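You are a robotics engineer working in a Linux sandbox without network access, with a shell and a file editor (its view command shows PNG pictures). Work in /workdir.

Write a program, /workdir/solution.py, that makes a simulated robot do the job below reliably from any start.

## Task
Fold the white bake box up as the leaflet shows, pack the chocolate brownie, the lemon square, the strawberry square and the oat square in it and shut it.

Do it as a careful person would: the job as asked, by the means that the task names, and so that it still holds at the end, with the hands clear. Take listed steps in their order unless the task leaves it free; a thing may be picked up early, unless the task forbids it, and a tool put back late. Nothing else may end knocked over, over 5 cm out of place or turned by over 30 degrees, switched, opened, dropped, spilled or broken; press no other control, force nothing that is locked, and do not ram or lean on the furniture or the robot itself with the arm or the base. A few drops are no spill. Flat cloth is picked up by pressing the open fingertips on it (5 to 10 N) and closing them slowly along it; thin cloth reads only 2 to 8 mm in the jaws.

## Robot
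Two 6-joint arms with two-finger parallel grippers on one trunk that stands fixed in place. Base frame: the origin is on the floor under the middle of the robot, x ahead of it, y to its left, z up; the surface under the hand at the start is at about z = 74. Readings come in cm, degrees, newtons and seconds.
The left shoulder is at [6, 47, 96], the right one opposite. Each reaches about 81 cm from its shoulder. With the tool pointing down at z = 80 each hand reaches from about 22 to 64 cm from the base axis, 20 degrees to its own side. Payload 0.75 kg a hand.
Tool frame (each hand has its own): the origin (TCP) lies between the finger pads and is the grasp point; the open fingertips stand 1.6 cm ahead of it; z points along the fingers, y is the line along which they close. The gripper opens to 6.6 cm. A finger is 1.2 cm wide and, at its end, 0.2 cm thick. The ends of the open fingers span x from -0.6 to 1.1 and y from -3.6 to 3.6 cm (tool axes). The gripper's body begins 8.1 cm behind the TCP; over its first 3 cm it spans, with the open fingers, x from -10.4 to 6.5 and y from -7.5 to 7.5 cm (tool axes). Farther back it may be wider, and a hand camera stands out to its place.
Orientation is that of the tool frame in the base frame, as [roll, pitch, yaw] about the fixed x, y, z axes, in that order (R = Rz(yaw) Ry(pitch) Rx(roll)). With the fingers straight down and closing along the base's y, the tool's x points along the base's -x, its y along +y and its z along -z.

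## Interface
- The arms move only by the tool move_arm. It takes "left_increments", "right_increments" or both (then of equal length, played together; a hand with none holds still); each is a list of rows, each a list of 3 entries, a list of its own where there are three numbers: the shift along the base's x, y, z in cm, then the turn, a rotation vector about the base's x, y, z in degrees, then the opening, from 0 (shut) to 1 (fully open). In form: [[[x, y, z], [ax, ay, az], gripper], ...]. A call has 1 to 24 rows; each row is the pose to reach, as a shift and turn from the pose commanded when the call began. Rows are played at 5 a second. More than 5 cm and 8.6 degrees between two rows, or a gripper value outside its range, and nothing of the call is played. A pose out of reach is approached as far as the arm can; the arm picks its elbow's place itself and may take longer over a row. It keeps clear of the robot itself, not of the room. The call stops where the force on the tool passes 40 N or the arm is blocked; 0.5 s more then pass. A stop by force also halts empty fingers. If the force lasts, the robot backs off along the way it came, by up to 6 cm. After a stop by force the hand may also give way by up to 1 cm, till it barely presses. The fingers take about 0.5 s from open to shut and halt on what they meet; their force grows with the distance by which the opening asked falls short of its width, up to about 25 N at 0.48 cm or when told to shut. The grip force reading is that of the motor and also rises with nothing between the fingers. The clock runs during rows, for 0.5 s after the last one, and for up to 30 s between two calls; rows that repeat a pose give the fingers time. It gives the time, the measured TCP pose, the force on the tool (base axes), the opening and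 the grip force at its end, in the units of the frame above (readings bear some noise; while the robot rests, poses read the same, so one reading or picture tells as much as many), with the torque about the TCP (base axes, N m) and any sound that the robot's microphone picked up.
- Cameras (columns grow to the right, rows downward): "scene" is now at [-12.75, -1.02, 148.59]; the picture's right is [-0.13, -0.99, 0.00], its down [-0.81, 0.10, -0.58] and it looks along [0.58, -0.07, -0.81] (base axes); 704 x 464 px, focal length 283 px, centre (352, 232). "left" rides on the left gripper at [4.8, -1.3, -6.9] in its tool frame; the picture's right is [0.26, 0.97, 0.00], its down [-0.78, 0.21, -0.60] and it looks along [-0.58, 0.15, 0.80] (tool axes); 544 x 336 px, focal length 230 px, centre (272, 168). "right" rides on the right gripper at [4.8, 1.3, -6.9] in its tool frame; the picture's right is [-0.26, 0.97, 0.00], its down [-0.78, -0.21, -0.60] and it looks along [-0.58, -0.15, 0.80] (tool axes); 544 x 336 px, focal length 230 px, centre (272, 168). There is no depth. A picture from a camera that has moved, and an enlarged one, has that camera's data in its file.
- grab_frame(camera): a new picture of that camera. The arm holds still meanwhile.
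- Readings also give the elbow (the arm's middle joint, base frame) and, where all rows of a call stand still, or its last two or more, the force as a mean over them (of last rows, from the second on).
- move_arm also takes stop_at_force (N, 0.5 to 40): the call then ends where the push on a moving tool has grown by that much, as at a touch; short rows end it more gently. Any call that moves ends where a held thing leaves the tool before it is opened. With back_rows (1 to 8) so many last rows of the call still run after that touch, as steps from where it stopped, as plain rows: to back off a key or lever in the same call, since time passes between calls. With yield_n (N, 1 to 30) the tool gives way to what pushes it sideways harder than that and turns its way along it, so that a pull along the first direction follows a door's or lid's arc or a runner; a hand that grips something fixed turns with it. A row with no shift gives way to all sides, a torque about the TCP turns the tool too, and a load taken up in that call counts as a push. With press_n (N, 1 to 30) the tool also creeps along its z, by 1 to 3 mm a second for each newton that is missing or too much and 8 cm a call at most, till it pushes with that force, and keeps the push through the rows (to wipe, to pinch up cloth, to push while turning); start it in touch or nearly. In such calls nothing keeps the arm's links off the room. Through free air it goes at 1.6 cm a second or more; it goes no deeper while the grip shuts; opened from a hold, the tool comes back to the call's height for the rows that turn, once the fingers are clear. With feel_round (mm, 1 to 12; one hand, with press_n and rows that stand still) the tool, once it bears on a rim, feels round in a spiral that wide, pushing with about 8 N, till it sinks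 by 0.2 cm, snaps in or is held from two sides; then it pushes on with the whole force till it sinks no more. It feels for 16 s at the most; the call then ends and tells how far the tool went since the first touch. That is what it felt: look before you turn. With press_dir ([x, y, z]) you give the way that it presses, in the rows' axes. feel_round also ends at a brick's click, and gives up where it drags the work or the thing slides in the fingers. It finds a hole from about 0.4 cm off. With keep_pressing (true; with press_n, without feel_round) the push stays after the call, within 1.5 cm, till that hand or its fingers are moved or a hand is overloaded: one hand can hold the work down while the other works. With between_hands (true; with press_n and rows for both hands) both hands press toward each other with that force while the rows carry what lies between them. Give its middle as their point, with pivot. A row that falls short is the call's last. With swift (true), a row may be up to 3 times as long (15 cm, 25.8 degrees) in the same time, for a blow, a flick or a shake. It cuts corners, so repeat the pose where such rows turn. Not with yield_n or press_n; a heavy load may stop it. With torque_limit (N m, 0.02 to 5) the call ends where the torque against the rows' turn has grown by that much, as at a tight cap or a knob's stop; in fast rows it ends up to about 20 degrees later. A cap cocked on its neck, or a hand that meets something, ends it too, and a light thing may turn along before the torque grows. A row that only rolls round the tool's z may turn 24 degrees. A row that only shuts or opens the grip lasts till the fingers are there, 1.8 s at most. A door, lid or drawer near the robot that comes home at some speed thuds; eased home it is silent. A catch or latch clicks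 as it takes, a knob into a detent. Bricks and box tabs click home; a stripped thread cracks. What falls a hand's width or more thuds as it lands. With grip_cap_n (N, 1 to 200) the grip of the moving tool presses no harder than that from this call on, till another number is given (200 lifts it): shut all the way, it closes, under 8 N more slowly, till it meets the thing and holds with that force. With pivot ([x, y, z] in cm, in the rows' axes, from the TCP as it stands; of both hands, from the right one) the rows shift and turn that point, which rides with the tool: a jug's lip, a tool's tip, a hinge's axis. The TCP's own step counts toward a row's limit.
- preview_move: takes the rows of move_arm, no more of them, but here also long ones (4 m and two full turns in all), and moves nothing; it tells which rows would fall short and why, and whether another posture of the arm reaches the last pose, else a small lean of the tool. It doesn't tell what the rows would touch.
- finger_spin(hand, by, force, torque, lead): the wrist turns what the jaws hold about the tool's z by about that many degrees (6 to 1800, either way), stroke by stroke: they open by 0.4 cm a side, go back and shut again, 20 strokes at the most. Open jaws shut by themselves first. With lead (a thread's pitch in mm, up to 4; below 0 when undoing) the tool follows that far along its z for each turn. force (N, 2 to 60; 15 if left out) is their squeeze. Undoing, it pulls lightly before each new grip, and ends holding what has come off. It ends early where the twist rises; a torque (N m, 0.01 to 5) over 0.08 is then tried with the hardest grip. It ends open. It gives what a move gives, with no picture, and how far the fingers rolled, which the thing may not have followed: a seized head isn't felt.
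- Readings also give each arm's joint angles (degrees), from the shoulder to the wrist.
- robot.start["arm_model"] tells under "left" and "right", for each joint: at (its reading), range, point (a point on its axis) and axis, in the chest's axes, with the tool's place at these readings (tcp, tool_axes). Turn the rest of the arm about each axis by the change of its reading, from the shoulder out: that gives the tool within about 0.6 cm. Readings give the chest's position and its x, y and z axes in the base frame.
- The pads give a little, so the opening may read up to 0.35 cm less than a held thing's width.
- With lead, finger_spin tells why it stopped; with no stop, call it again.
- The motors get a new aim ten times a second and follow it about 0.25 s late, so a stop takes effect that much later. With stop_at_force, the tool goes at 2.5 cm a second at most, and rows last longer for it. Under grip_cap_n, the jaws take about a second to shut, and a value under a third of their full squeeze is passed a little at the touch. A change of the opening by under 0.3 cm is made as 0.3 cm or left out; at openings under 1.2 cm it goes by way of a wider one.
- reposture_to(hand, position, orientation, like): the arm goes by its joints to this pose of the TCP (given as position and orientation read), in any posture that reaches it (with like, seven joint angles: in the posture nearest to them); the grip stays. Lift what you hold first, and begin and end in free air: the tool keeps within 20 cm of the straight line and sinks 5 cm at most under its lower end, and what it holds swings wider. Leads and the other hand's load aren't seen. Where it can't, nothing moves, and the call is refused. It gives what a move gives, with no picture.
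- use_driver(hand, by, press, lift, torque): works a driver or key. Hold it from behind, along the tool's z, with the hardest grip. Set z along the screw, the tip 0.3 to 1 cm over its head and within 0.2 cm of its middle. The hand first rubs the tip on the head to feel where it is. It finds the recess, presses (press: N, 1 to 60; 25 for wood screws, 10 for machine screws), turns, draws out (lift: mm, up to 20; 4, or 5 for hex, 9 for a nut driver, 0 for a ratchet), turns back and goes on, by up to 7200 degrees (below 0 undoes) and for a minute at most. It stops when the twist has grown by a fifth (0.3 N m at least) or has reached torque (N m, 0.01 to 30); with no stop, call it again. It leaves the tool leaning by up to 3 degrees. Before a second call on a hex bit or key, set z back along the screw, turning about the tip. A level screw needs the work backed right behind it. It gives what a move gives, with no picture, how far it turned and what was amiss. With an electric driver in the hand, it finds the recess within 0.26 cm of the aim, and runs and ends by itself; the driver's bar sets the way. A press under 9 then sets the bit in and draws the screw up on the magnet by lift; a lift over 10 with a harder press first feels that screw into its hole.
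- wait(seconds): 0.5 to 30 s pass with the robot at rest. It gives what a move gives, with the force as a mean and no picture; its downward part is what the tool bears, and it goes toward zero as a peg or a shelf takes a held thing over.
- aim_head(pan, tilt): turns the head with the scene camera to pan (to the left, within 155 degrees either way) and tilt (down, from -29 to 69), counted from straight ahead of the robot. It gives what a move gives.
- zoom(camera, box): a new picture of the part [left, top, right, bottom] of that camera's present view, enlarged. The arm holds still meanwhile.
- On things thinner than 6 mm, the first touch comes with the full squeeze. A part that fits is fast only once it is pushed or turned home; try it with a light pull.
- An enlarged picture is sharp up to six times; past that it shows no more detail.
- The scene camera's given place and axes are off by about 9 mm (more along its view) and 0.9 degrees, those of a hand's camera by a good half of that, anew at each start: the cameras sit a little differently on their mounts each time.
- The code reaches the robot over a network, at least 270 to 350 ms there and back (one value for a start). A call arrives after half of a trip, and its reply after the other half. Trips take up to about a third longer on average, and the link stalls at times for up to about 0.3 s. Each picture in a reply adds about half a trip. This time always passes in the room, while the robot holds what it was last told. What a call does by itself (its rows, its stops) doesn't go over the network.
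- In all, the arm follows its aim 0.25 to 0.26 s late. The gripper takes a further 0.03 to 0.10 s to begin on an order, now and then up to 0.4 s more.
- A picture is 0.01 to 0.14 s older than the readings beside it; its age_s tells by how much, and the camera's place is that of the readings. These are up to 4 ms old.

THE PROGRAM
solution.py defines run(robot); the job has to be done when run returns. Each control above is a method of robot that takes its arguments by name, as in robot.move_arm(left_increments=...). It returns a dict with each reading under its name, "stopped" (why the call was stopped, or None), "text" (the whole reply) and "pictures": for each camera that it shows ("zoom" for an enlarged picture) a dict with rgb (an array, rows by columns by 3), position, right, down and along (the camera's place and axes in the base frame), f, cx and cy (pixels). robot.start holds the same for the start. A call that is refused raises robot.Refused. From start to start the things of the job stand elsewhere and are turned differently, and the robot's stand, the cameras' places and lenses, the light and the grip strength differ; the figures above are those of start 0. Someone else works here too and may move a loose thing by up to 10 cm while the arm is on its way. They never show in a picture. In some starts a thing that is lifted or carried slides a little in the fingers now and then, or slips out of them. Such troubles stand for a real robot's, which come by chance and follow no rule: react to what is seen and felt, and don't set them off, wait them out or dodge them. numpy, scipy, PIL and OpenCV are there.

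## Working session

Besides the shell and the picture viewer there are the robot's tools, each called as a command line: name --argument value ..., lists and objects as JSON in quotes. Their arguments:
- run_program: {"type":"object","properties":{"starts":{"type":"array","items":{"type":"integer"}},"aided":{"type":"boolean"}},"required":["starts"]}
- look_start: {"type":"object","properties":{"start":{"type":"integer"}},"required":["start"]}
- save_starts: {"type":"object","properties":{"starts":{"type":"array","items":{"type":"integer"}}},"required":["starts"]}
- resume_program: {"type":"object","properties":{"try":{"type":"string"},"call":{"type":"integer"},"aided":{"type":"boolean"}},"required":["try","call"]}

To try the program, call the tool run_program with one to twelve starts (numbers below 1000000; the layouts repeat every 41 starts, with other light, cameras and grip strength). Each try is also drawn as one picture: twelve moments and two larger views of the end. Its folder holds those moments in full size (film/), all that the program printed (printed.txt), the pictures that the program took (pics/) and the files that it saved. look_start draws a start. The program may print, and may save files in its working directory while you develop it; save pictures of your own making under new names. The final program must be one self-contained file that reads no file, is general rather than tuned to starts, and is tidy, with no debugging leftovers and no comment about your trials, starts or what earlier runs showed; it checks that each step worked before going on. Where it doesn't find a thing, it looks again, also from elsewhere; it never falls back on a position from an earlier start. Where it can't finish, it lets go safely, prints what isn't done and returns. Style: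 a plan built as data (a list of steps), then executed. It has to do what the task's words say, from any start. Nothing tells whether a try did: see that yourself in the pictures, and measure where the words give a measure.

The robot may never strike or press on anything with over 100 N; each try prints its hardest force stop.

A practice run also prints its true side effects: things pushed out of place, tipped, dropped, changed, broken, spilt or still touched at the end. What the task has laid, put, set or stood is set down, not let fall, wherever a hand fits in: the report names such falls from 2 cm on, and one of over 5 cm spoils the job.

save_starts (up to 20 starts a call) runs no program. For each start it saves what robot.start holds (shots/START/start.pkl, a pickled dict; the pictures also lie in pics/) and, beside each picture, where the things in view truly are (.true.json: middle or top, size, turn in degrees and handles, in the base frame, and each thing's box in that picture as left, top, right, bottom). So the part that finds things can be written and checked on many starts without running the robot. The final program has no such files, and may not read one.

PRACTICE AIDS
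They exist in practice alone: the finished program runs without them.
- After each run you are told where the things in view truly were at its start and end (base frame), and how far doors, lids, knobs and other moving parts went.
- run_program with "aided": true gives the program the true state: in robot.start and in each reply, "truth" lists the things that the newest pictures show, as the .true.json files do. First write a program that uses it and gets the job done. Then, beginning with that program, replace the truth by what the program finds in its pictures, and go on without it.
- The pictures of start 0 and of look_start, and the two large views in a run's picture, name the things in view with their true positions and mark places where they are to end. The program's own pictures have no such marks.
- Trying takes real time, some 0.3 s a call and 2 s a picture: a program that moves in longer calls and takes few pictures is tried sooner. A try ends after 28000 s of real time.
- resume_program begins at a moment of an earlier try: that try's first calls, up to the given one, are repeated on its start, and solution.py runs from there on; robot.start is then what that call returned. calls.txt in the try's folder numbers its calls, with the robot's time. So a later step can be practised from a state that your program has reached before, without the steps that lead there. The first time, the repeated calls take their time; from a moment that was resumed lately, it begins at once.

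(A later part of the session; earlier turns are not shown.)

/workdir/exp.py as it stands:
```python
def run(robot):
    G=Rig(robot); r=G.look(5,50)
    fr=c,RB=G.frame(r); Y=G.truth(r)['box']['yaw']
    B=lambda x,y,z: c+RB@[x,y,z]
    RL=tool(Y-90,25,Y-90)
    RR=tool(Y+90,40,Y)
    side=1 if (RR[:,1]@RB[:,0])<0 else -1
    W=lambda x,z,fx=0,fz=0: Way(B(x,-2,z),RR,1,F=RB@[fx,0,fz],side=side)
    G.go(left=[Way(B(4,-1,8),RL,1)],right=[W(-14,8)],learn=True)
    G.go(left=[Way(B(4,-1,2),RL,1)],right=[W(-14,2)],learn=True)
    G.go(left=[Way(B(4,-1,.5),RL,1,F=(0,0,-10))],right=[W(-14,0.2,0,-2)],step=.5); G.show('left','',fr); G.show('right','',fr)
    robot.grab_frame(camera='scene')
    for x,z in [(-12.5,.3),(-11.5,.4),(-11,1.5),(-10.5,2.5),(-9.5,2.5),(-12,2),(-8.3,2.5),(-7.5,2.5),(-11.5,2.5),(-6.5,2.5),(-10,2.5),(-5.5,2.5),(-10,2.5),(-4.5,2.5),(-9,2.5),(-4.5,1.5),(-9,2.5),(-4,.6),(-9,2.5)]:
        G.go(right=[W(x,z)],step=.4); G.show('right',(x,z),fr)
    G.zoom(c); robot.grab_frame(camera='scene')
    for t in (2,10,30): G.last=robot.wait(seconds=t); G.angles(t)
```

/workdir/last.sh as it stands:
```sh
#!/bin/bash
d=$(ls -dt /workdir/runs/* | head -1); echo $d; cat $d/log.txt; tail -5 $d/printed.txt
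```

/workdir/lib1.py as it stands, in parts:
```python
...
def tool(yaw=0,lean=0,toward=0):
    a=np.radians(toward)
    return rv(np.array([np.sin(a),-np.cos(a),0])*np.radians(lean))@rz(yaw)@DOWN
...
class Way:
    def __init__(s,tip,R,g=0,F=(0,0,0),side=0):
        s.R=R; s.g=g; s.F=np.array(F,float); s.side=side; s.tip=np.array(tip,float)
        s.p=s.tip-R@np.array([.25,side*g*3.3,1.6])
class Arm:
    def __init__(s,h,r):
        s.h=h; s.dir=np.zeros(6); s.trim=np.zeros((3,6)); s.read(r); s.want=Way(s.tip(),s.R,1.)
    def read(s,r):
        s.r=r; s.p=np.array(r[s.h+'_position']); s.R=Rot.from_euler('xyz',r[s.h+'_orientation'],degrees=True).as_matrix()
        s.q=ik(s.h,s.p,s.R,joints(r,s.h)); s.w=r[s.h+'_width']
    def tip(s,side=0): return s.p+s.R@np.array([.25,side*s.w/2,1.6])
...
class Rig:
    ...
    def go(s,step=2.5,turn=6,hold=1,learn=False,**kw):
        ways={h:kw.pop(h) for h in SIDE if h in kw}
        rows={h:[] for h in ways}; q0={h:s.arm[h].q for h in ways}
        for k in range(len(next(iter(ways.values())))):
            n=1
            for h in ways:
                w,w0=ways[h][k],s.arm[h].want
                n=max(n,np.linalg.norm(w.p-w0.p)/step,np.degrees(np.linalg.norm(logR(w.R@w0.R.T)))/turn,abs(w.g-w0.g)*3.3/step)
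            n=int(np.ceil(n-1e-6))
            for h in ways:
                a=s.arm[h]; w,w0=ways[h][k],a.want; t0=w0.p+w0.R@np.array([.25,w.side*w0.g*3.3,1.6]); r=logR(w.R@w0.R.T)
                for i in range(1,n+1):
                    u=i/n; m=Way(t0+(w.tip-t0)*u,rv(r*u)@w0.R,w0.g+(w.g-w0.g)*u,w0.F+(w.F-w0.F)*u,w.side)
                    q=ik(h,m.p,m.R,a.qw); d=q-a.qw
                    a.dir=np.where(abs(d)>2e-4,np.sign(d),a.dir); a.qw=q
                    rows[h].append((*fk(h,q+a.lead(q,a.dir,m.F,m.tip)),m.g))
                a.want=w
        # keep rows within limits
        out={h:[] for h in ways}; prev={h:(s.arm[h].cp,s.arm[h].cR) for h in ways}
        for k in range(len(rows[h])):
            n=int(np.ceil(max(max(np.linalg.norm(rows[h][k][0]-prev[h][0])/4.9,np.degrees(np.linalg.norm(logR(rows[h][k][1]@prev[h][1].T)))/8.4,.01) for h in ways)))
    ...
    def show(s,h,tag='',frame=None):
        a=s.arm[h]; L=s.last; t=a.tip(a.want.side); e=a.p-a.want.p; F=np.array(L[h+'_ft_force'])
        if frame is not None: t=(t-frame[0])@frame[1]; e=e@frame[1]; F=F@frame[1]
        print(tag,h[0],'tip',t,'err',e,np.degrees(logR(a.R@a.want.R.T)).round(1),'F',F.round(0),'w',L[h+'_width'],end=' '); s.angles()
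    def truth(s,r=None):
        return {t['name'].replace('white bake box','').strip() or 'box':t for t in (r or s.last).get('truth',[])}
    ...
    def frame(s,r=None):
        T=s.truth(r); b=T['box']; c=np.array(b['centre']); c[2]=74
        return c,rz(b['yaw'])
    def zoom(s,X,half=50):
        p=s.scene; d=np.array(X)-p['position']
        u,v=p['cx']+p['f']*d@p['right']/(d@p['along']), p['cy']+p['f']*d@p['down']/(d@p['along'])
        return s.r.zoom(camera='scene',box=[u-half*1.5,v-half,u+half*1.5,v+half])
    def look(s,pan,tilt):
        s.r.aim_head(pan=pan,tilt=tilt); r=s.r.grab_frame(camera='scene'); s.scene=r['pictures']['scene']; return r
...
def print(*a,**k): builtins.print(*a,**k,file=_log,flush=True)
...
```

resume_program --try "011_start15" --call 36 --aided true

```text
start 15: the program ran to its end; ended at 174 s after 32 calls; force stops 0; side effects: bake box is still touched; picture: runs/012_start15/film.png
truly, at the start (base frame, cm): white bake box middle [41.9, 8.1, 74.1], turned -8.0 degrees; chocolate brownie middle [56.8, -18.1, 76.2], turned 96.0 degrees; white bake box inside top [41.9, 8.3, 74.3], turned -8.0 degrees; lemon square middle [48.7, -19.3, 76.2], turned 89.0 degrees; strawberry square middle [40.5, -18.9, 76.2], turned 95.0 degrees; oat square middle [32.3, -20.2, 76.2], turned 91.0 degrees; slate board middle [44.6, -19.1, 74.6], turned 93.0 degrees; white bake box left side middle [31.4, 9.5, 74.1], turned to 0.0 degrees (shut 90.0, open 0.0); white bake box inner wall middle [39.6, -8.4, 74.1], turned to 0.0 degrees (shut 90.0, open 0.0); white bake box left back ear middle [32.9, 20.5, 74.1], turned to 0.0 degrees (shut 90.0, open 0.0); white bake box left front ear middle [29.8, -1.6, 74.1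], turned to -0.0 degrees (shut 90.0, open 0.0); white bake box back wall middle [43.4, 19.1, 74.1], turned to -0.0 degrees (shut 90.0, open 0.0); white bake box front wall middle [40.4, -2.9, 74.1], turned to -0.0 degrees (shut 90.0, open 0.0); white bake box wall top middle [40.0, -5.7, 74.1], turned to -0.0 degrees (shut 90.0, open 0.0); white bake box right side middle [52.4, 6.7, 74.1], turned to 0.0 degrees (shut 90.0, open 0.0); white bake box right front ear middle [50.9, -4.5, 74.1], turned to -0.0 degrees (shut 90.0, open 0.0)
truly, at the end (base frame, cm): white bake box middle [42.7, 8.1, 74.1], turned -8.0 degrees; chocolate brownie middle [56.8, -18.1, 76.2], turned 96.0 degrees; white bake box inside top [42.7, 8.3, 74.3], turned -8.0 degrees; lemon square middle [48.7, -19.3, 76.2], turned 89.0 degrees; strawberry square middle [40.5, -18.9, 76.2], turned 95.0 degrees; white bake box right side middle [53.2, 6.6, 74.2], turned to 0.0 degrees (shut 90.0, open 0.0); white bake box left side middle [32.2, 9.6, 74.6], turned to 11.4 degrees (shut 90.0, open 0.0); white bake box back wall middle [44.3, 19.1, 74.1], turned to 0.0 degrees (shut 90.0, open 0.0); white bake box front wall middle [41.1, -2.9, 74.2], turned to 0.1 degrees (shut 90.0, open 0.0); white bake box right back ear middle [54.8, 17.6, 74.2], turned to 0.0 degrees (shut 90.0, open 0.0); white bake box right front ear middle [51.6, -4.5, 74.2], turned to 0.0 degrees (shut 90.0, open 0.0); white bake box left front ear middle [30.7, -1.5, 74.6], turned to 0.0 degrees (shut 90.0, open 0.0); white bake box wall top middle [40.7, -5.7, 74.2], turned to -0.0 degrees (shut 90.0, open 0.0); white bake box left back ear middle [33.8, 20.6, 74.6], turned to 0.0 degrees (shut 90.0, open 0.0); white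 bake box inner wall middle [40.3, -8.4, 74.2], turned to -0.0 degrees (shut 90.0, open 0.0); white bake box lid middle [45.8, 29.6, 74.1], turned to -0.0 degrees (shut 90.0, open 0.0)
truly, parts that move: white bake box left side turns from 90 (shut) to 0 (open) degrees: 0 at the start, 0 to 30.4 on the way, 11.4 at the end; white bake box inner wall turns from 90 (shut) to 0 (open) degrees: 0 at the start, 0 to 0 on the way, -0 at the end; white bake box left back ear turns from 90 (shut) to 0 (open) degrees: 0 at the start, 0 to 0 on the way, 0 at the end; white bake box left front ear turns from 90 (shut) to 0 (open) degrees: -0 at the start, -0 to -0 on the way, 0 at the end; white bake box back wall turns from 90 (shut) to 0 (open) degrees: -0 at the start, -0 to -0 on the way, 0 at the end; white bake box front wall turns from 90 (shut) to 0 (open) degrees: -0 at the start, -0 to 0.1 on the way, 0.1 at the end; white bake box wall top turns from 90 (shut) to 0 (open) degrees: -0 at the start, -0 to -0 on the way, -0 at the end; white bake box right side turns from 90 (shut) to 0 (open) degrees: 0 at the start, 0 to 0 on the way, 0 at the end
```

```bash
cd /workdir; ./last.sh
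```

```text
/workdir/runs/012_start15
  !! ["right hand out of reach, approached as far as the arm can: row 2 (row 2: the arm would meet the robot's body; short by 0.6 cm and 0.0 degrees)"]
 l tip [ 4.04 -0.62  0.68] err [0.04 0.35 0.18] [ 0.9 -0.6 -0.8] F [-3.  2.  2.] w 6.56  ([42.4, 8.1, 74.1], -8.0, 0) ls=11
 r tip [-14.1   -1.77   1.64] err [-0.1   0.21  1.44] [0.4 0.  0.1] F [-0.  0.  2.] w 6.6  ([42.4, 8.1, 74.1], -8.0, 0) ls=11
(-12.5, 0.3) r tip [-12.13  -2.14   1.67] err [ 0.33 -0.11  1.38] [-0.4 -0.7  0.2] F [ 0. -7.  2.] w 6.6  ([42.4, 8.1, 74.1], -8.0, 0) ls=11
(-11.5, 0.4) r tip [-11.18  -2.     2.  ] err [ 0.27 -0.    1.62] [-0.1 -0.8  0.1] F [-1. -8.  2.] w 6.6  ([42.5, 8.1, 74.1], -8.0, 0) ls=11
(-11, 1.5) r tip [-10.63  -1.67   3.72] err [0.31 0.31 2.24] [ 0.4 -1.1  0.3] F [-0.  7. -2.] w 6.6  ([42.5, 8.1, 74.1], -8.0, 0) ls=11
(-10.5, 2.5) r tip [-10.01  -1.87   4.47] err [0.43 0.13 1.99] [ 0.1 -0.9  0.4] F [-1.  1. -2.] w 6.6  ([42.5, 8.1, 74.1], -8.0, 0) ls=11
(-9.5, 2.5) r tip [-9.2  -2.    4.06] err [0.25 0.   1.58] [-0.  -0.8  0.3] F [-2. -9.  1.] w 6.6  ([42.5, 8.1, 74.1], -8.0, 0) ls=11
(-12, 2) r tip [-11.55  -1.74   3.92] err [0.4  0.25 1.94] [ 0.2 -0.9  0.2] F [ 1.  9. -2.] w 6.6  ([42.5, 8.1, 74.1], -8.0, 0) ls=11
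(-8.3, 2.5) r tip [-7.83 -1.97  4.09] err [0.41 0.04 1.61] [-0.2 -1.   0.2] F [ -2. -10.   1.] w 6.6  ([42.5, 8.1, 74.1], -8.0, 0) ls=11
(-7.5, 2.5) r tip [-7.17 -1.95  4.12] err [0.28 0.06 1.64] [-0.2 -0.9  0.2] F [-1. -9.  1.] w 6.6  ([42.5, 8.0, 74.1], -8.0, 0) ls=11
(-11.5, 2.5) r tip [-11.15  -1.74   4.32] err [0.29 0.25 1.84] [ 0.1 -1.   0.3] F [ 2. 10. -2.] w 6.6  ([42.5, 8.0, 74.1], -8.0, 0) ls=11
(-6.5, 2.5) r tip [-6.14 -1.96  4.08] err [0.3  0.05 1.6 ] [-0.1 -1.   0.3] F [ -2. -10.   0.] w 6.6  ([42.5, 8.0, 74.1], -8.0, 0) ls=11
(-10, 2.5) r tip [-9.67 -1.81  4.38] err [0.27 0.18 1.9 ] [ 0.2 -1.   0.4] F [ 2. 11. -3.] w 6.6  ([42.5, 8.0, 74.1], -8.0, 0) ls=11
(-5.5, 2.5) r tip [-5.17 -1.94  4.17] err [0.28 0.07 1.69] [-0.1 -0.9  0.3] F [ -2. -10.   2.] w 6.6  ([42.5, 8.0, 74.1], -8.0, 0) ls=11
(-10, 2.5) r tip [-9.6  -1.84  4.47] err [0.34 0.16 1.99] [ 0.1 -0.9  0.4] F [ 2. 11. -2.] w 6.6  ([42.5, 8.0, 74.1], -8.0, 0) ls=11
(-4.5, 2.5) r tip [-4.09 -1.99  4.04] err [0.36 0.04 1.56] [-0.5 -0.7  0.1] F [-2. -8.  1.] w 6.6  ([42.6, 8.0, 74.1], -8.0, 0) ls=11
(-9, 2.5) r tip [-8.56 -1.76  4.4 ] err [0.38 0.23 1.92] [ 0.1 -1.   0.2] F [ 1. 12. -2.] w 6.6  ([42.6, 8.0, 74.1], -8.0, 0) ls=11
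(-4.5, 1.5) r tip [-4.03 -1.84  3.17] err [0.42 0.16 1.69] [-0.  -0.9  0.4] F [-3. -9.  1.] w 6.6  ([42.6, 8.0, 74.1], -8.0, 0) ls=11
(-9, 2.5) r tip [-8.45 -1.76  4.34] err [0.47 0.24 1.87] [ 0.1 -1.3  0.4] F [ 1. 10. -2.] w 6.6  ([42.6, 8.0, 74.1], -8.0, 0) ls=11
(-4, 0.6) r tip [-3.67 -1.84  2.3 ] err [0.26 0.16 1.73] [-0.1 -1.2  0.2] F [ -3. -11.   3.] w 6.6  ([42.7, 8.1, 74.1], -8.0, 0) ls=11
(-9, 2.5) r tip [-8.59 -1.79  4.32] err [0.35 0.2  1.85] [ 0.1 -1.1  0.2] F [ 2. 11. -2.] w 6.6  ([42.7, 8.1, 74.1], -8.0, 0) ls=11
2 ([42.7, 8.1, 74.1], -8.0, 0) ls=11
10 ([42.7, 8.1, 74.1], -8.0, 0) ls=11
30 ([42.7, 8.1, 74.1], -8.0, 0) ls=11
```

```bash
cd /workdir; sed -i 's/RR=tool(Y+90,40,Y)/RR=tool(Y+90,22,Y)/; s/(-12.5,.3),(-11.5,.4),(-11,1.5)/(-12.7,.2),(-11.7,1.0),(-11,2)/' exp.py; cat kin.py lib1.py exp.py > solution.py
```

```text
(no output)
```

resume_program --try "011_start15" --call 36 --aided true

```text
start 15: the program ran to its end; ended at 175 s after 32 calls; force stops 0; side effects: bake box is still touched; picture: runs/013_start15/film.png
truly, at the start (base frame, cm): white bake box middle [41.9, 8.1, 74.1], turned -8.0 degrees; chocolate brownie middle [56.8, -18.1, 76.2], turned 96.0 degrees; white bake box inside top [41.9, 8.3, 74.3], turned -8.0 degrees; lemon square middle [48.7, -19.3, 76.2], turned 89.0 degrees; strawberry square middle [40.5, -18.9, 76.2], turned 95.0 degrees; oat square middle [32.3, -20.2, 76.2], turned 91.0 degrees; slate board middle [44.6, -19.1, 74.6], turned 93.0 degrees; white bake box left side middle [31.4, 9.5, 74.1], turned to 0.0 degrees (shut 90.0, open 0.0); white bake box inner wall middle [39.6, -8.4, 74.1], turned to 0.0 degrees (shut 90.0, open 0.0); white bake box left back ear middle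 [32.9, 20.5, 74.1], turned to 0.0 degrees (shut 90.0, open 0.0); white bake box left front ear middle [29.8, -1.6, 74.1], turned to -0.0 degrees (shut 90.0, open 0.0); white bake box back wall middle [43.4, 19.1, 74.1], turned to -0.0 degrees (shut 90.0, open 0.0); white bake box front wall middle [40.4, -2.9, 74.1], turned to -0.0 degrees (shut 90.0, open 0.0); white bake box wall top middle [40.0, -5.7, 74.1], turned to -0.0 degrees (shut 90.0, open 0.0); white bake box right side middle [52.4, 6.7, 74.1], turned to 0.0 degrees (shut 90.0, open 0.0); white bake box right front ear middle [50.9, -4.5, 74.1], turned to -0.0 degrees (shut 90.0, open 0.0)
truly, at the end (base frame, cm): white bake box middle [43.7, 8.5, 74.1], turned -7.0 degrees; chocolate brownie middle [56.8, -18.1, 76.2], turned 96.0 degrees; white bake box inside top [43.7, 8.7, 74.3], turned -7.0 degrees; lemon square middle [48.7, -19.3, 76.2], turned 89.0 degrees; strawberry square middle [40.5, -18.9, 76.2], turned 95.0 degrees; oat square middle [32.3, -20.2, 76.2], turned 91.0 degrees; white bake box left side middle [33.2, 9.7, 74.8], turned to 16.4 degrees (shut 90.0, open 0.0); white bake box right side middle [54.2, 7.2, 74.2], turned to 0.0 degrees (shut 90.0, open 0.0); white bake box left front ear middle [31.9, -1.4, 74.8], turned to 0.0 degrees (shut 90.0, open 0.0); white bake box back wall middle [45.0, 19.5, 74.1], turned to 0.0 degrees (shut 90.0, open 0.0); white bake box front wall middle [42.3, -2.6, 74.2], turned to 0.0 degrees (shut 90.0, open 0.0); white bake box right back ear middle [55.5, 18.2, 74.2], turned to 0.0 degrees (shut 90.0, open 0.0); white bake box right front ear middle [52.8, -3.9, 74.2], turned to 0.0 degrees (shut 90.0, open 0.0); white bake box left back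 ear middle [34.5, 20.7, 74.8], turned to 0.0 degrees (shut 90.0, open 0.0); white bake box wall top middle [42.0, -5.3, 74.2], turned to -0.0 degrees (shut 90.0, open 0.0); white bake box inner wall middle [41.7, -8.1, 74.2], turned to -0.0 degrees (shut 90.0, open 0.0)
truly, parts that move: white bake box left side turns from 90 (shut) to 0 (open) degrees: 0 at the start, 0 to 35.8 on the way, 16.4 at the end; white bake box inner wall turns from 90 (shut) to 0 (open) degrees: 0 at the start, 0 to 0 on the way, -0 at the end; white bake box left back ear turns from 90 (shut) to 0 (open) degrees: 0 at the start, 0 to 0 on the way, 0 at the end; white bake box left front ear turns from 90 (shut) to 0 (open) degrees: -0 at the start, -0 to -0 on the way, 0 at the end; white bake box back wall turns from 90 (shut) to 0 (open) degrees: -0 at the start, -0 to -0 on the way, 0 at the end; white bake box front wall turns from 90 (shut) to 0 (open) degrees: -0 at the start, -0 to 0.1 on the way, 0 at the end; white bake box wall top turns from 90 (shut) to 0 (open) degrees: -0 at the start, -0 to -0 on the way, -0 at the end; white bake box right side turns from 90 (shut) to 0 (open) degrees: 0 at the start, 0 to 0 on the way, 0 at the end
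```

```bash
cd /workdir; ./last.sh
```

```text
/workdir/runs/013_start15
 l tip [ 4.04 -0.41  0.58] err [0.03 0.54 0.09] [ 1.6 -1.1 -1.6] F [-8.  4. 18.] w 6.53  ([42.5, 8.0, 74.1], -8.0, 0) ls=11
 r tip [-14.12  -2.32   0.1 ] err [-0.13 -0.27 -0.12] [-0.8  0.2  0.2] F [-2. -9.  9.] w 6.56  ([42.5, 8.0, 74.1], -8.0, 0) ls=11
(-12.7, 0.2) r tip [-12.97  -2.03   0.1 ] err [-0.26 -0.02 -0.12] [-0.1  0.4  0.1] F [ -2. -10.   3.] w 6.6  ([42.6, 8.0, 74.1], -8.0, 0) ls=11
(-11.7, 1.0) r tip [-12.48  -1.91   1.13] err [-0.76  0.11  0.11] [0.1 0.4 0.6] F [-3. -5. -3.] w 6.6  ([42.6, 8.0, 74.1], -8.0, 0) ls=22
(-11, 2) r tip [-12.06  -1.84   1.96] err [-1.03  0.18 -0.07] [0.2 0.7 0.7] F [-3.  1. -4.] w 6.6  ([42.6, 8.0, 74.1], -8.0, 0) ls=33
(-10.5, 2.5) r tip [-12.01  -1.88   1.9 ] err [-1.47  0.15 -0.64] [0.1 1.  0.7] F [-7. -7. -2.] w 6.6  ([42.7, 8.0, 74.1], -8.0, 0) ls=32
(-9.5, 2.5) r tip [-11.51  -1.75   2.03] err [-1.97  0.31 -0.52] [-0.2  1.1  1.1] F [-10. -13.   1.] w 6.6  ([43.0, 8.0, 74.1], -8.0, 0) ls=36
(-12, 2) r tip [-12.25  -1.95   1.99] err [-0.24  0.07 -0.02] [-0.2  0.1  0.2] F [ 2. 12. -3.] w 6.6  ([43.0, 8.0, 74.1], -8.0, 0) ls=26
(-8.3, 2.5) r tip [-8.29 -1.95  2.31] err [ 0.02  0.04 -0.2 ] [ 0.   0.2 -0.2] F [ -3. -11.   0.] w 6.6  ([43.0, 8.0, 74.1], -8.0, 0) ls=16
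(-7.5, 2.5) r tip [-7.65 -1.89  2.79] err [-0.14  0.08  0.28] [ 0.3  0.2 -0.2] F [ -4. -11.   1.] w 6.6  ([43.0, 8.0, 74.1], -8.0, 0) ls=16
(-11.5, 2.5) r tip [-11.43  -1.84   2.83] err [0.06 0.14 0.34] [ 0.2 -0.3 -0.1] F [ 3. 11. -2.] w 6.6  ([43.0, 8.0, 74.1], -8.0, 0) ls=16
(-6.5, 2.5) r tip [-7.56 -1.54  3.62] err [-1.07  0.43  1.07] [1.3 0.7 0.5] F [-10. -19.  -1.] w 6.49  ([43.0, 8.0, 74.1], -8.0, 0) ls=16
(-10, 2.5) r tip [-10.02  -1.9    2.83] err [-0.03  0.1   0.34] [ 0.1 -0.2 -0. ] F [ 3. 12. -3.] w 6.6  ([43.0, 8.0, 74.1], -8.0, 0) ls=16
  !! ['right hand out of reach, approached as far as the arm can: row 12 (row 12: joint 2 at its end (1 is at the shoulder); short by 0.5 cm and 0.0 degrees)']
(-5.5, 2.5) r tip [-7.45 -1.54  3.7 ] err [-1.98  0.44  1.14] [1.3 0.6 0.8] F [-11. -21.  -2.] w 6.46  ([43.0, 8.0, 74.1], -8.0, 0) ls=16
(-10, 2.5) r tip [-10.39  -2.11   2.94] err [-0.41 -0.13  0.46] [ 0.6 -0.4  0.1] F [ 3. 10. -1.] w 6.6  ([43.1, 8.1, 74.1], -8.0, 0) ls=16
(-4.5, 2.5) r tip [-7.07 -1.95  2.91] err [-2.59  0.08  0.33] [0.7 1.2 1.3] F [-13. -21.  -2.] w 6.43  ([43.3, 8.3, 74.1], -7.0, 0) ls=16
(-9, 2.5) r tip [-9.42 -2.03  2.85] err [-0.45 -0.06  0.37] [ 0.4 -0.6 -0.1] F [ 4. 12. -1.] w 6.6  ([43.3, 8.3, 74.1], -7.0, 0) ls=16
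(-4.5, 1.5) r tip [-6.95 -1.85  2.57] err [-2.48  0.15  1.  ] [1.  1.  0.9] F [-15. -23.   0.] w 6.43  ([43.4, 8.3, 74.1], -7.0, 0) ls=16
(-9, 2.5) r tip [-9.32 -2.04  2.81] err [-0.33 -0.06  0.33] [ 0.4 -0.5  0.1] F [ 3. 11. -2.] w 6.6  ([43.5, 8.4, 74.1], -7.0, 0) ls=16
(-4, 0.6) r tip [-6.7  -1.86  1.5 ] err [-2.75  0.09  0.86] [1.3 0.2 0.2] F [-13.  -7.   9.] w 6.46  ([43.7, 8.5, 74.1], -7.0, 0) ls=16
(-9, 2.5) r tip [-9.38 -2.06  2.88] err [-0.4  -0.08  0.4 ] [ 0.5 -0.5  0.1] F [ 3. 11. -3.] w 6.6  ([43.7, 8.5, 74.1], -7.0, 0) ls=16
2 ([43.7, 8.5, 74.1], -7.0, 0) ls=16
10 ([43.7, 8.5, 74.1], -7.0, 0) ls=16
30 ([43.7, 8.5, 74.1], -7.0, 0) ls=16
```

```bash
cd /workdir
python3 - <<'E'
s=open('/workdir/lib1.py').read()
s=s.replace("""    def __init__(s,tip,R,g=0,F=(0,0,0),side=0):
        s.R=R; s.g=g; s.F=np.array(F,float); s.side=side; s.tip=np.array(tip,float)
        s.p=s.tip-R@np.array([.25,side*g*3.3,1.6])""","""    def __init__(s,tip,R,g=0,F=(0,0,0),side=0,w=None):
        s.R=R; s.g=g; s.F=np.array(F,float); s.side=side; s.tip=np.array(tip,float); s.w=g*6.6 if w is None else w
        s.p=s.tip-R@np.array([.25,side*s.w/2,1.6])""")
s=s.replace("w.side*w0.g*3.3","w.side*w0.w/2").replace("w0.F+(w.F-w0.F)*u,w.side)","w0.F+(w.F-w0.F)*u,w.side,w0.w+(w.w-w0.w)*u)").replace("abs(w.g-w0.g)*3.3/step","abs(w.w-w0.w)/2/step")
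open('/workdir/lib1.py','w').write(s)
E
cat > prim.py <<'E'
def az(v): return np.degrees(np.arctan2(v[1],v[0]))
def side_up(G,h,sx,yaw,over=21):
    a=G.arm[h]; fr=c,RB=G.frame(); u=RB[:,0]*sx; H=c+u*8.15
    T=lambda al: tool(yaw,al,az(u))      # fingertips lean outward = wrist rolls inward
    out=1 if (T(0)[:,1]@u)>0 else -1
    P=lambda d,z: H+u*d+[0,0,z]
    zs=[]
    for al,side,d in((-10,out,5.5),(8,-out,-1.1)):
        W=lambda z,f=0:Way(P(d,z),T(al),1,F=(0,0,-f),side=side)
        G.go(**{h:[W(7)]},learn=True); G.go(**{h:[W(2)]},learn=True); G.go(**{h:[W(0.1,3)]},step=.4)
        zs.append(a.tip(side)[2]-74); G.go(**{h:[W(2)]})
    a0=np.degrees(np.arcsin((zs[0]-zs[1])/6.6)); print('touch',zs,a0)
    W=lambda z,f=0,w=6.6:Way(P(2.2,z),T(a0),w/6.6,F=(0,0,-f))
    zm=np.mean(zs)
    G.go(**{h:[W(2)]},learn=True); G.go(**{h:[W(zm,12)]},step=.4); G.show(h,'press',fr)
    G.go(**{h:[W(zm,12,5.0)]},step=.2,hold=3); G.show(h,'pinch %s'%G.last[h+'_gripper_force'],fr)
    p=a.tip(-out); p[2]=74+zs[1]
    K=lambda al,w,ww=None,f=10:Way(p,T(al),w/6.6,F=(0,0,-f),side=-out,w=ww)
    G.go(**{h:[K(38,4.6,5.05)]},turn=3,hold=2); G.show(h,'roll %s'%G.last[h+'_gripper_force'],fr)
    for k in range(2):
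        G.go(**{h:[K(38,5.8)]},hold=2); G.show(h,'open',fr)
        G.go(**{h:[K(3,5.8)]},turn=4,hold=2); G.show(h,'back',fr)
        w=5.8
        while w>0.5:
            w-=.4; G.go(**{h:[K(3,w)]},hold=2); G.show(h,'close %.1f %s'%(w,G.last[h+'_gripper_force']),fr)
            if a.w-w>.25: break
        if w<.5: break
        G.go(**{h:[K(38,w,a.w)]},turn=3,hold=2); G.show(h,'roll %s'%G.last[h+'_gripper_force'],fr)
    if a.w>1:
        G.go(**{h:[K(38,4.5)]},hold=2); G.go(**{h:[K(3,4.5)]},turn=4,hold=2); G.show(h,'back',fr)
    G.go(**{h:[K(3,.1,.3)]},step=.3,hold=2); G.show(h,'clamp %s'%G.last[h+'_gripper_force'],fr)
    G.go(**{h:[K(over,.1,.3,6)]},turn=3,hold=2); G.show(h,'over',fr)
    G.go(**{h:[K(0,.1,.3,3)]},turn=3); G.show(h,'upright',fr)
    G.go(**{h:[Way(a.tip()+[0,0,.5],T(0),.3)]},hold=2); G.show(h,'free',fr)
    G.go(**{h:[Way(a.tip()+[0,0,7],T(0),.3)]}); G.show(h,'up',fr)
E
cat > exp.py <<'E'
def run(robot):
    G=Rig(robot); r=G.look(5,50); G.last=r; Y=G.truth(r)['box']['yaw']
    side_up(G,'left',-1,Y-90)
    side_up(G,'left',1,Y-90)
    G.zoom(G.frame()[0])
E
cat kin.py lib1.py prim.py exp.py > solution.py
```

```text
(no output)
```

run_program --starts '[15]' --aided true

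```text
start 15: the program ran to its end; ended at 124 s after 71 calls; force stops 0; side effects: none; picture: runs/014_start15/film.png
truly, at the start (base frame, cm): white bake box middle [41.9, 8.1, 74.1], turned -8.0 degrees; chocolate brownie middle [56.8, -18.1, 76.2], turned 96.0 degrees; white bake box inside top [41.9, 8.3, 74.3], turned -8.0 degrees; lemon square middle [48.7, -19.3, 76.2], turned 89.0 degrees; strawberry square middle [40.5, -18.9, 76.2], turned 95.0 degrees; oat square middle [32.3, -20.2, 76.2], turned 91.0 degrees; slate board middle [44.6, -19.1, 74.6], turned 93.0 degrees; white bake box left side middle [31.4, 9.5, 74.1], turned to 0.0 degrees (shut 90.0, open 0.0); white bake box inner wall middle [39.6, -8.4, 74.1], turned to 0.0 degrees (shut 90.0, open 0.0); white bake box left back ear middle [32.9, 20.5, 74.1], turned to 0.0 degrees (shut 90.0, open 0.0); white bake box left front ear middle [29.8, -1.6, 74.1], turned to -0.0 degrees (shut 90.0, open 0.0); white bake box back wall middle [43.4, 19.1, 74.1], turned to -0.0 degrees (shut 90.0, open 0.0); white bake box front wall middle [40.4, -2.9, 74.1], turned to -0.0 degrees (shut 90.0, open 0.0); white bake box wall top middle [40.0, -5.7, 74.1], turned to -0.0 degrees (shut 90.0, open 0.0); white bake box right side middle [52.4, 6.7, 74.1], turned to 0.0 degrees (shut 90.0, open 0.0); white bake box right front ear middle [50.9, -4.5, 74.1], turned to -0.0 degrees (shut 90.0, open 0.0)
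truly, at the end (base frame, cm): white bake box middle [42.6, 7.6, 74.2], turned -8.0 degrees; chocolate brownie middle [56.8, -18.1, 76.2], turned 96.0 degrees; white bake box inside top [42.7, 7.8, 74.3], turned -8.0 degrees; lemon square middle [48.7, -19.3, 76.2], turned 89.0 degrees; strawberry square middle [40.5, -18.9, 76.2], turned 95.0 degrees; oat square middle [32.3, -20.2, 76.2], turned 91.0 degrees; white bake box right side middle [53.2, 6.1, 74.2], turned to 0.0 degrees (shut 90.0, open 0.0); white bake box right back ear middle [54.6, 17.1, 74.2], turned to 0.0 degrees (shut 90.0, open 0.0); white bake box back wall middle [44.1, 18.6, 74.2], turned to 0.0 degrees (shut 90.0, open 0.0); white bake box right front ear middle [51.6, -5.0, 74.2], turned to 0.0 degrees (shut 90.0, open 0.0); white bake box front wall middle [41.1, -3.4, 74.2], turned to 0.0 degrees (shut 90.0, open 0.0); white bake box wall top middle [40.7, -6.2, 74.2], turned to -0.0 degrees (shut 90.0, open 0.0); white bake box left side middle [32.1, 9.0, 74.2], turned to 0.5 degrees (shut 90.0, open 0.0); white bake box inner wall middle [40.4, -8.9, 74.2], turned to -0.0 degrees (shut 90.0, open 0.0); white bake box left back ear middle [33.6, 20.0, 74.2], turned to 0.1 degrees (shut 90.0, open 0.0); white bake box left front ear middle [30.6, -2.1, 74.2], turned to 0.0 degrees (shut 90.0, open 0.0)
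truly, parts that move: white bake box left side turns from 90 (shut) to 0 (open) degrees: 0 at the start, 0 to 0.5 on the way, 0.5 at the end; white bake box inner wall turns from 90 (shut) to 0 (open) degrees: 0 at the start, 0 to 0 on the way, -0 at the end; white bake box left back ear turns from 90 (shut) to 0 (open) degrees: 0 at the start, 0 to 0.1 on the way, 0.1 at the end; white bake box left front ear turns from 90 (shut) to 0 (open) degrees: -0 at the start, -0 to -0 on the way, 0 at the end; white bake box back wall turns from 90 (shut) to 0 (open) degrees: -0 at the start, -0 to -0 on the way, 0 at the end; white bake box front wall turns from 90 (shut) to 0 (open) degrees: -0 at the start, -0 to 0.1 on the way, 0 at the end; white bake box wall top turns from 90 (shut) to 0 (open) degrees: -0 at the start, -0 to -0 on the way, -0 at the end; white bake box right side turns from 90 (shut) to 0 (open) degrees: 0 at the start, 0 to 0 on the way, 0 at the end
```

```bash
cd /workdir; ./last.sh | sed 's/err.*\] F/F/'
```

```text
/workdir/runs/014_start15
touch [np.float64(0.16765806836627917), np.float64(0.4252518124450546)] -2.2367854523000075
press l tip [-10.72   0.3    0.27] F [-3.  5. 24.] w 6.53  ([41.9, 8.1, 74.1], -8.0, 0) 
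pinch 12.0 l tip [-10.48   0.3    0.3 ] F [-1.  3. 21.] w 5.37  ([41.7, 8.1, 74.1], -8.0, 0) 
roll 0.1 l tip [-7.88  0.31  0.49] F [-9.  3. 16.] w 4.62  ([41.9, 8.0, 74.1], -8.0, 0) 
open l tip [-7.61  0.28  0.5 ] F [ 1. -5.  7.] w 5.68  ([42.2, 8.0, 74.1], -7.0, 0) 
back l tip [-7.78  0.54  0.43] F [ 6. -3.  4.] w 5.85  ([42.1, 8.2, 74.1], -8.0, 0) 
close 5.4 0.0 l tip [-8.04  0.55  0.42] F [-6.  6. 14.] w 5.41  ([42.0, 8.2, 74.1], -8.0, 0) 
close 5.0 0.1 l tip [-8.11  0.51  0.43] F [-6.  6. 14.] w 4.93  ([42.0, 8.2, 74.1], -8.0, 0) 
close 4.6 0.0 l tip [-8.15  0.51  0.41] F [-7.  7. 17.] w 4.56  ([41.9, 8.2, 74.1], -8.0, 0) 
close 4.2 0.0 l tip [-8.22  0.51  0.42] F [-6.  7. 16.] w 4.08  ([41.9, 8.1, 74.1], -8.0, 0) 
close 3.8 0.1 l tip [-8.21  0.47  0.4 ] F [-6.  6. 17.] w 3.71  ([41.9, 8.1, 74.1], -8.0, 0) 
close 3.4 0.2 l tip [-8.26  0.48  0.42] F [-7.  8. 17.] w 3.3  ([41.9, 8.1, 74.1], -8.0, 0) 
close 3.0 0.1 l tip [-8.27  0.46  0.4 ] F [-9.  8. 18.] w 2.89  ([41.8, 8.1, 74.1], -8.0, 0) 
close 2.6 0.1 l tip [-8.27  0.46  0.42] F [-8.  7. 17.] w 2.52  ([41.8, 8.1, 74.1], -8.0, 0) 
close 2.2 0.0 l tip [-8.26  0.46  0.39] F [-9.  7. 17.] w 2.11  ([41.8, 8.0, 74.1], -8.0, 0) 
close 1.8 0.1 l tip [-8.24  0.42  0.39] F [-10.   8.  18.] w 1.7  ([41.8, 8.0, 74.1], -8.0, 0) 
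close 1.4 0.0 l tip [-8.21  0.37  0.39] F [-9.  7. 18.] w 1.29  ([41.9, 7.9, 74.1], -8.0, 0) 
close 1.0 0.2 l tip [-8.23  0.37  0.4 ] F [-8.  7. 16.] w 0.88  ([41.9, 7.9, 74.1], -8.0, 0) 
close 0.6 0.2 l tip [-8.22  0.34  0.37] F [-7.  5. 14.] w 0.48  ([41.9, 7.9, 74.1], -8.0, 0) 
close 0.2 0.0 l tip [-8.08  0.29  0.39] F [-8.  5. 16.] w 0.61  ([42.0, 7.8, 74.1], -8.0, 0) 
clamp 22.9 l tip [-8.14  0.32  0.39] F [ 2. -3.  4.] w 0.0  ([41.9, 7.8, 74.1], -9.0, 0) 
over l tip [-8.04  0.37  0.41] F [-9.  5. 10.] w 0.0  ([42.0, 7.7, 74.1], -8.0, 0) 
upright l tip [-7.87  0.33  0.41] F [ 4. -4. -0.] w 0.0  ([42.2, 7.7, 74.1], -8.0, 0) 
free l tip [-7.72  0.12  1.04] F [ 1. -0. -3.] w 2.01  ([42.2, 7.7, 74.2], -8.0, 0) 
up l tip [-7.68  0.12  8.17] F [-0.  1. -2.] w 2.01  ([42.2, 7.7, 74.2], -8.0, 0) 
  !! ['left hand out of reach, approached as far as the arm can: row 2 (row 2: joint 2 at its end (1 is at the shoulder); short by 2.3 cm and 0.0 degrees)']
touch [np.float64(1.8969705011801494), np.float64(1.138945761141656)] 6.59510217047552
press l tip [8.75 0.71 0.6 ] F [-3.  1.  4.] w 6.56  ([42.2, 7.7, 74.1], -8.0, 0) 
pinch 1.2 l tip [8.66 0.63 0.53] F [-3.  2.  8.] w 5.03  ([42.6, 7.6, 74.1], -8.0, 0) 
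roll 0.1 l tip [4.8  1.15 1.45] F [ 5. -4. -2.] w 4.69  ([42.6, 7.6, 74.2], -8.0, 0) 
open l tip [4.79 1.07 0.83] F [-4.  4.  0.] w 5.81  ([42.6, 7.6, 74.2], -8.0, 0) 
back l tip [5.44 1.21 1.11] F [-8.  6.  1.] w 5.81  ([42.6, 7.6, 74.2], -8.0, 0) 
close 5.4 0.0 l tip [5.56 1.14 1.7 ] F [ 9. -7. -2.] w 5.41  ([42.6, 7.6, 74.2], -8.0, 0) 
close 5.0 0.0 l tip [5.58 1.21 1.7 ] F [10. -7. -2.] w 5.0  ([42.6, 7.6, 74.2], -8.0, 0) 
close 4.6 0.0 l tip [5.55 1.19 1.71] F [ 9. -6. -3.] w 4.59  ([42.6, 7.6, 74.2], -8.0, 0) 
close 4.2 0.1 l tip [5.41 1.06 1.75] F [10. -6. -2.] w 4.22  ([42.6, 7.6, 74.2], -8.0, 0) 
close 3.8 0.1 l tip [5.57 1.07 1.7 ] F [10. -6. -2.] w 3.81  ([42.6, 7.6, 74.2], -8.0, 0) 
close 3.4 0.2 l tip [5.43 1.02 1.68] F [ 9. -6. -2.] w 3.4  ([42.6, 7.6, 74.2], -8.0, 0) 
close 3.0 0.0 l tip [5.45 1.1  1.64] F [ 8. -5. -1.] w 2.99  ([42.6, 7.6, 74.2], -8.0, 0) 
close 2.6 0.1 l tip [5.45 1.09 1.7 ] F [ 9. -6. -1.] w 2.58  ([42.6, 7.6, 74.2], -8.0, 0) 
close 2.2 0.1 l tip [5.46 1.12 1.69] F [ 9. -6. -1.] w 2.21  ([42.6, 7.6, 74.2], -8.0, 0) 
close 1.8 0.1 l tip [5.44 1.05 1.62] F [ 8. -6. -2.] w 1.8  ([42.6, 7.6, 74.2], -8.0, 0) 
close 1.4 0.0 l tip [5.42 1.11 1.69] F [ 8. -7. -2.] w 1.39  ([42.6, 7.6, 74.2], -8.0, 0) 
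close 1.0 0.0 l tip [5.39 1.12 1.65] F [ 7. -7. -2.] w 0.99  ([42.6, 7.6, 74.2], -8.0, 0) 
close 0.6 0.0 l tip [5.34 1.02 1.62] F [ 8. -5. -2.] w 0.61  ([42.6, 7.6, 74.2], -8.0, 0) 
close 0.2 0.0 l tip [5.19 1.   1.59] F [ 8. -5. -2.] w 0.27  ([42.6, 7.6, 74.2], -8.0, 0) 
clamp 23.8 l tip [5.39 0.94 1.04] F [-5.  4.  2.] w 0.0  ([42.6, 7.6, 74.2], -8.0, 0) 
over l tip [5.4  0.78 2.23] F [ 5. -5. -2.] w 0.0  ([42.6, 7.6, 74.2], -8.0, 0) 
upright l tip [6.04 0.76 2.29] F [-8.  5.  1.] w 0.0  ([42.6, 7.6, 74.2], -8.0, 0) 
free l tip [5.94 0.8  4.91] F [ 8. -5. -2.] w 2.01  ([42.6, 7.6, 74.2], -8.0, 0) 
up l tip [ 6.13  0.65 14.75] F [-1.  1. -2.] w 2.01  ([42.6, 7.6, 74.2], -8.0, 0) 
```

```bash
cd /workdir; ls; wc -l *.py
```

```text
dv.py
exp.py
fitf.py
fitf2.py
kin.py
last.sh
lib0.py
lib1.py
mont.py
pics
prim.py
runs
shots
solution.py
start0
   16 dv.py
    5 exp.py
   18 fitf.py
   23 fitf2.py
   30 kin.py
   57 lib0.py
  110 lib1.py
    9 mont.py
   35 prim.py
  180 solution.py
  483 total
```

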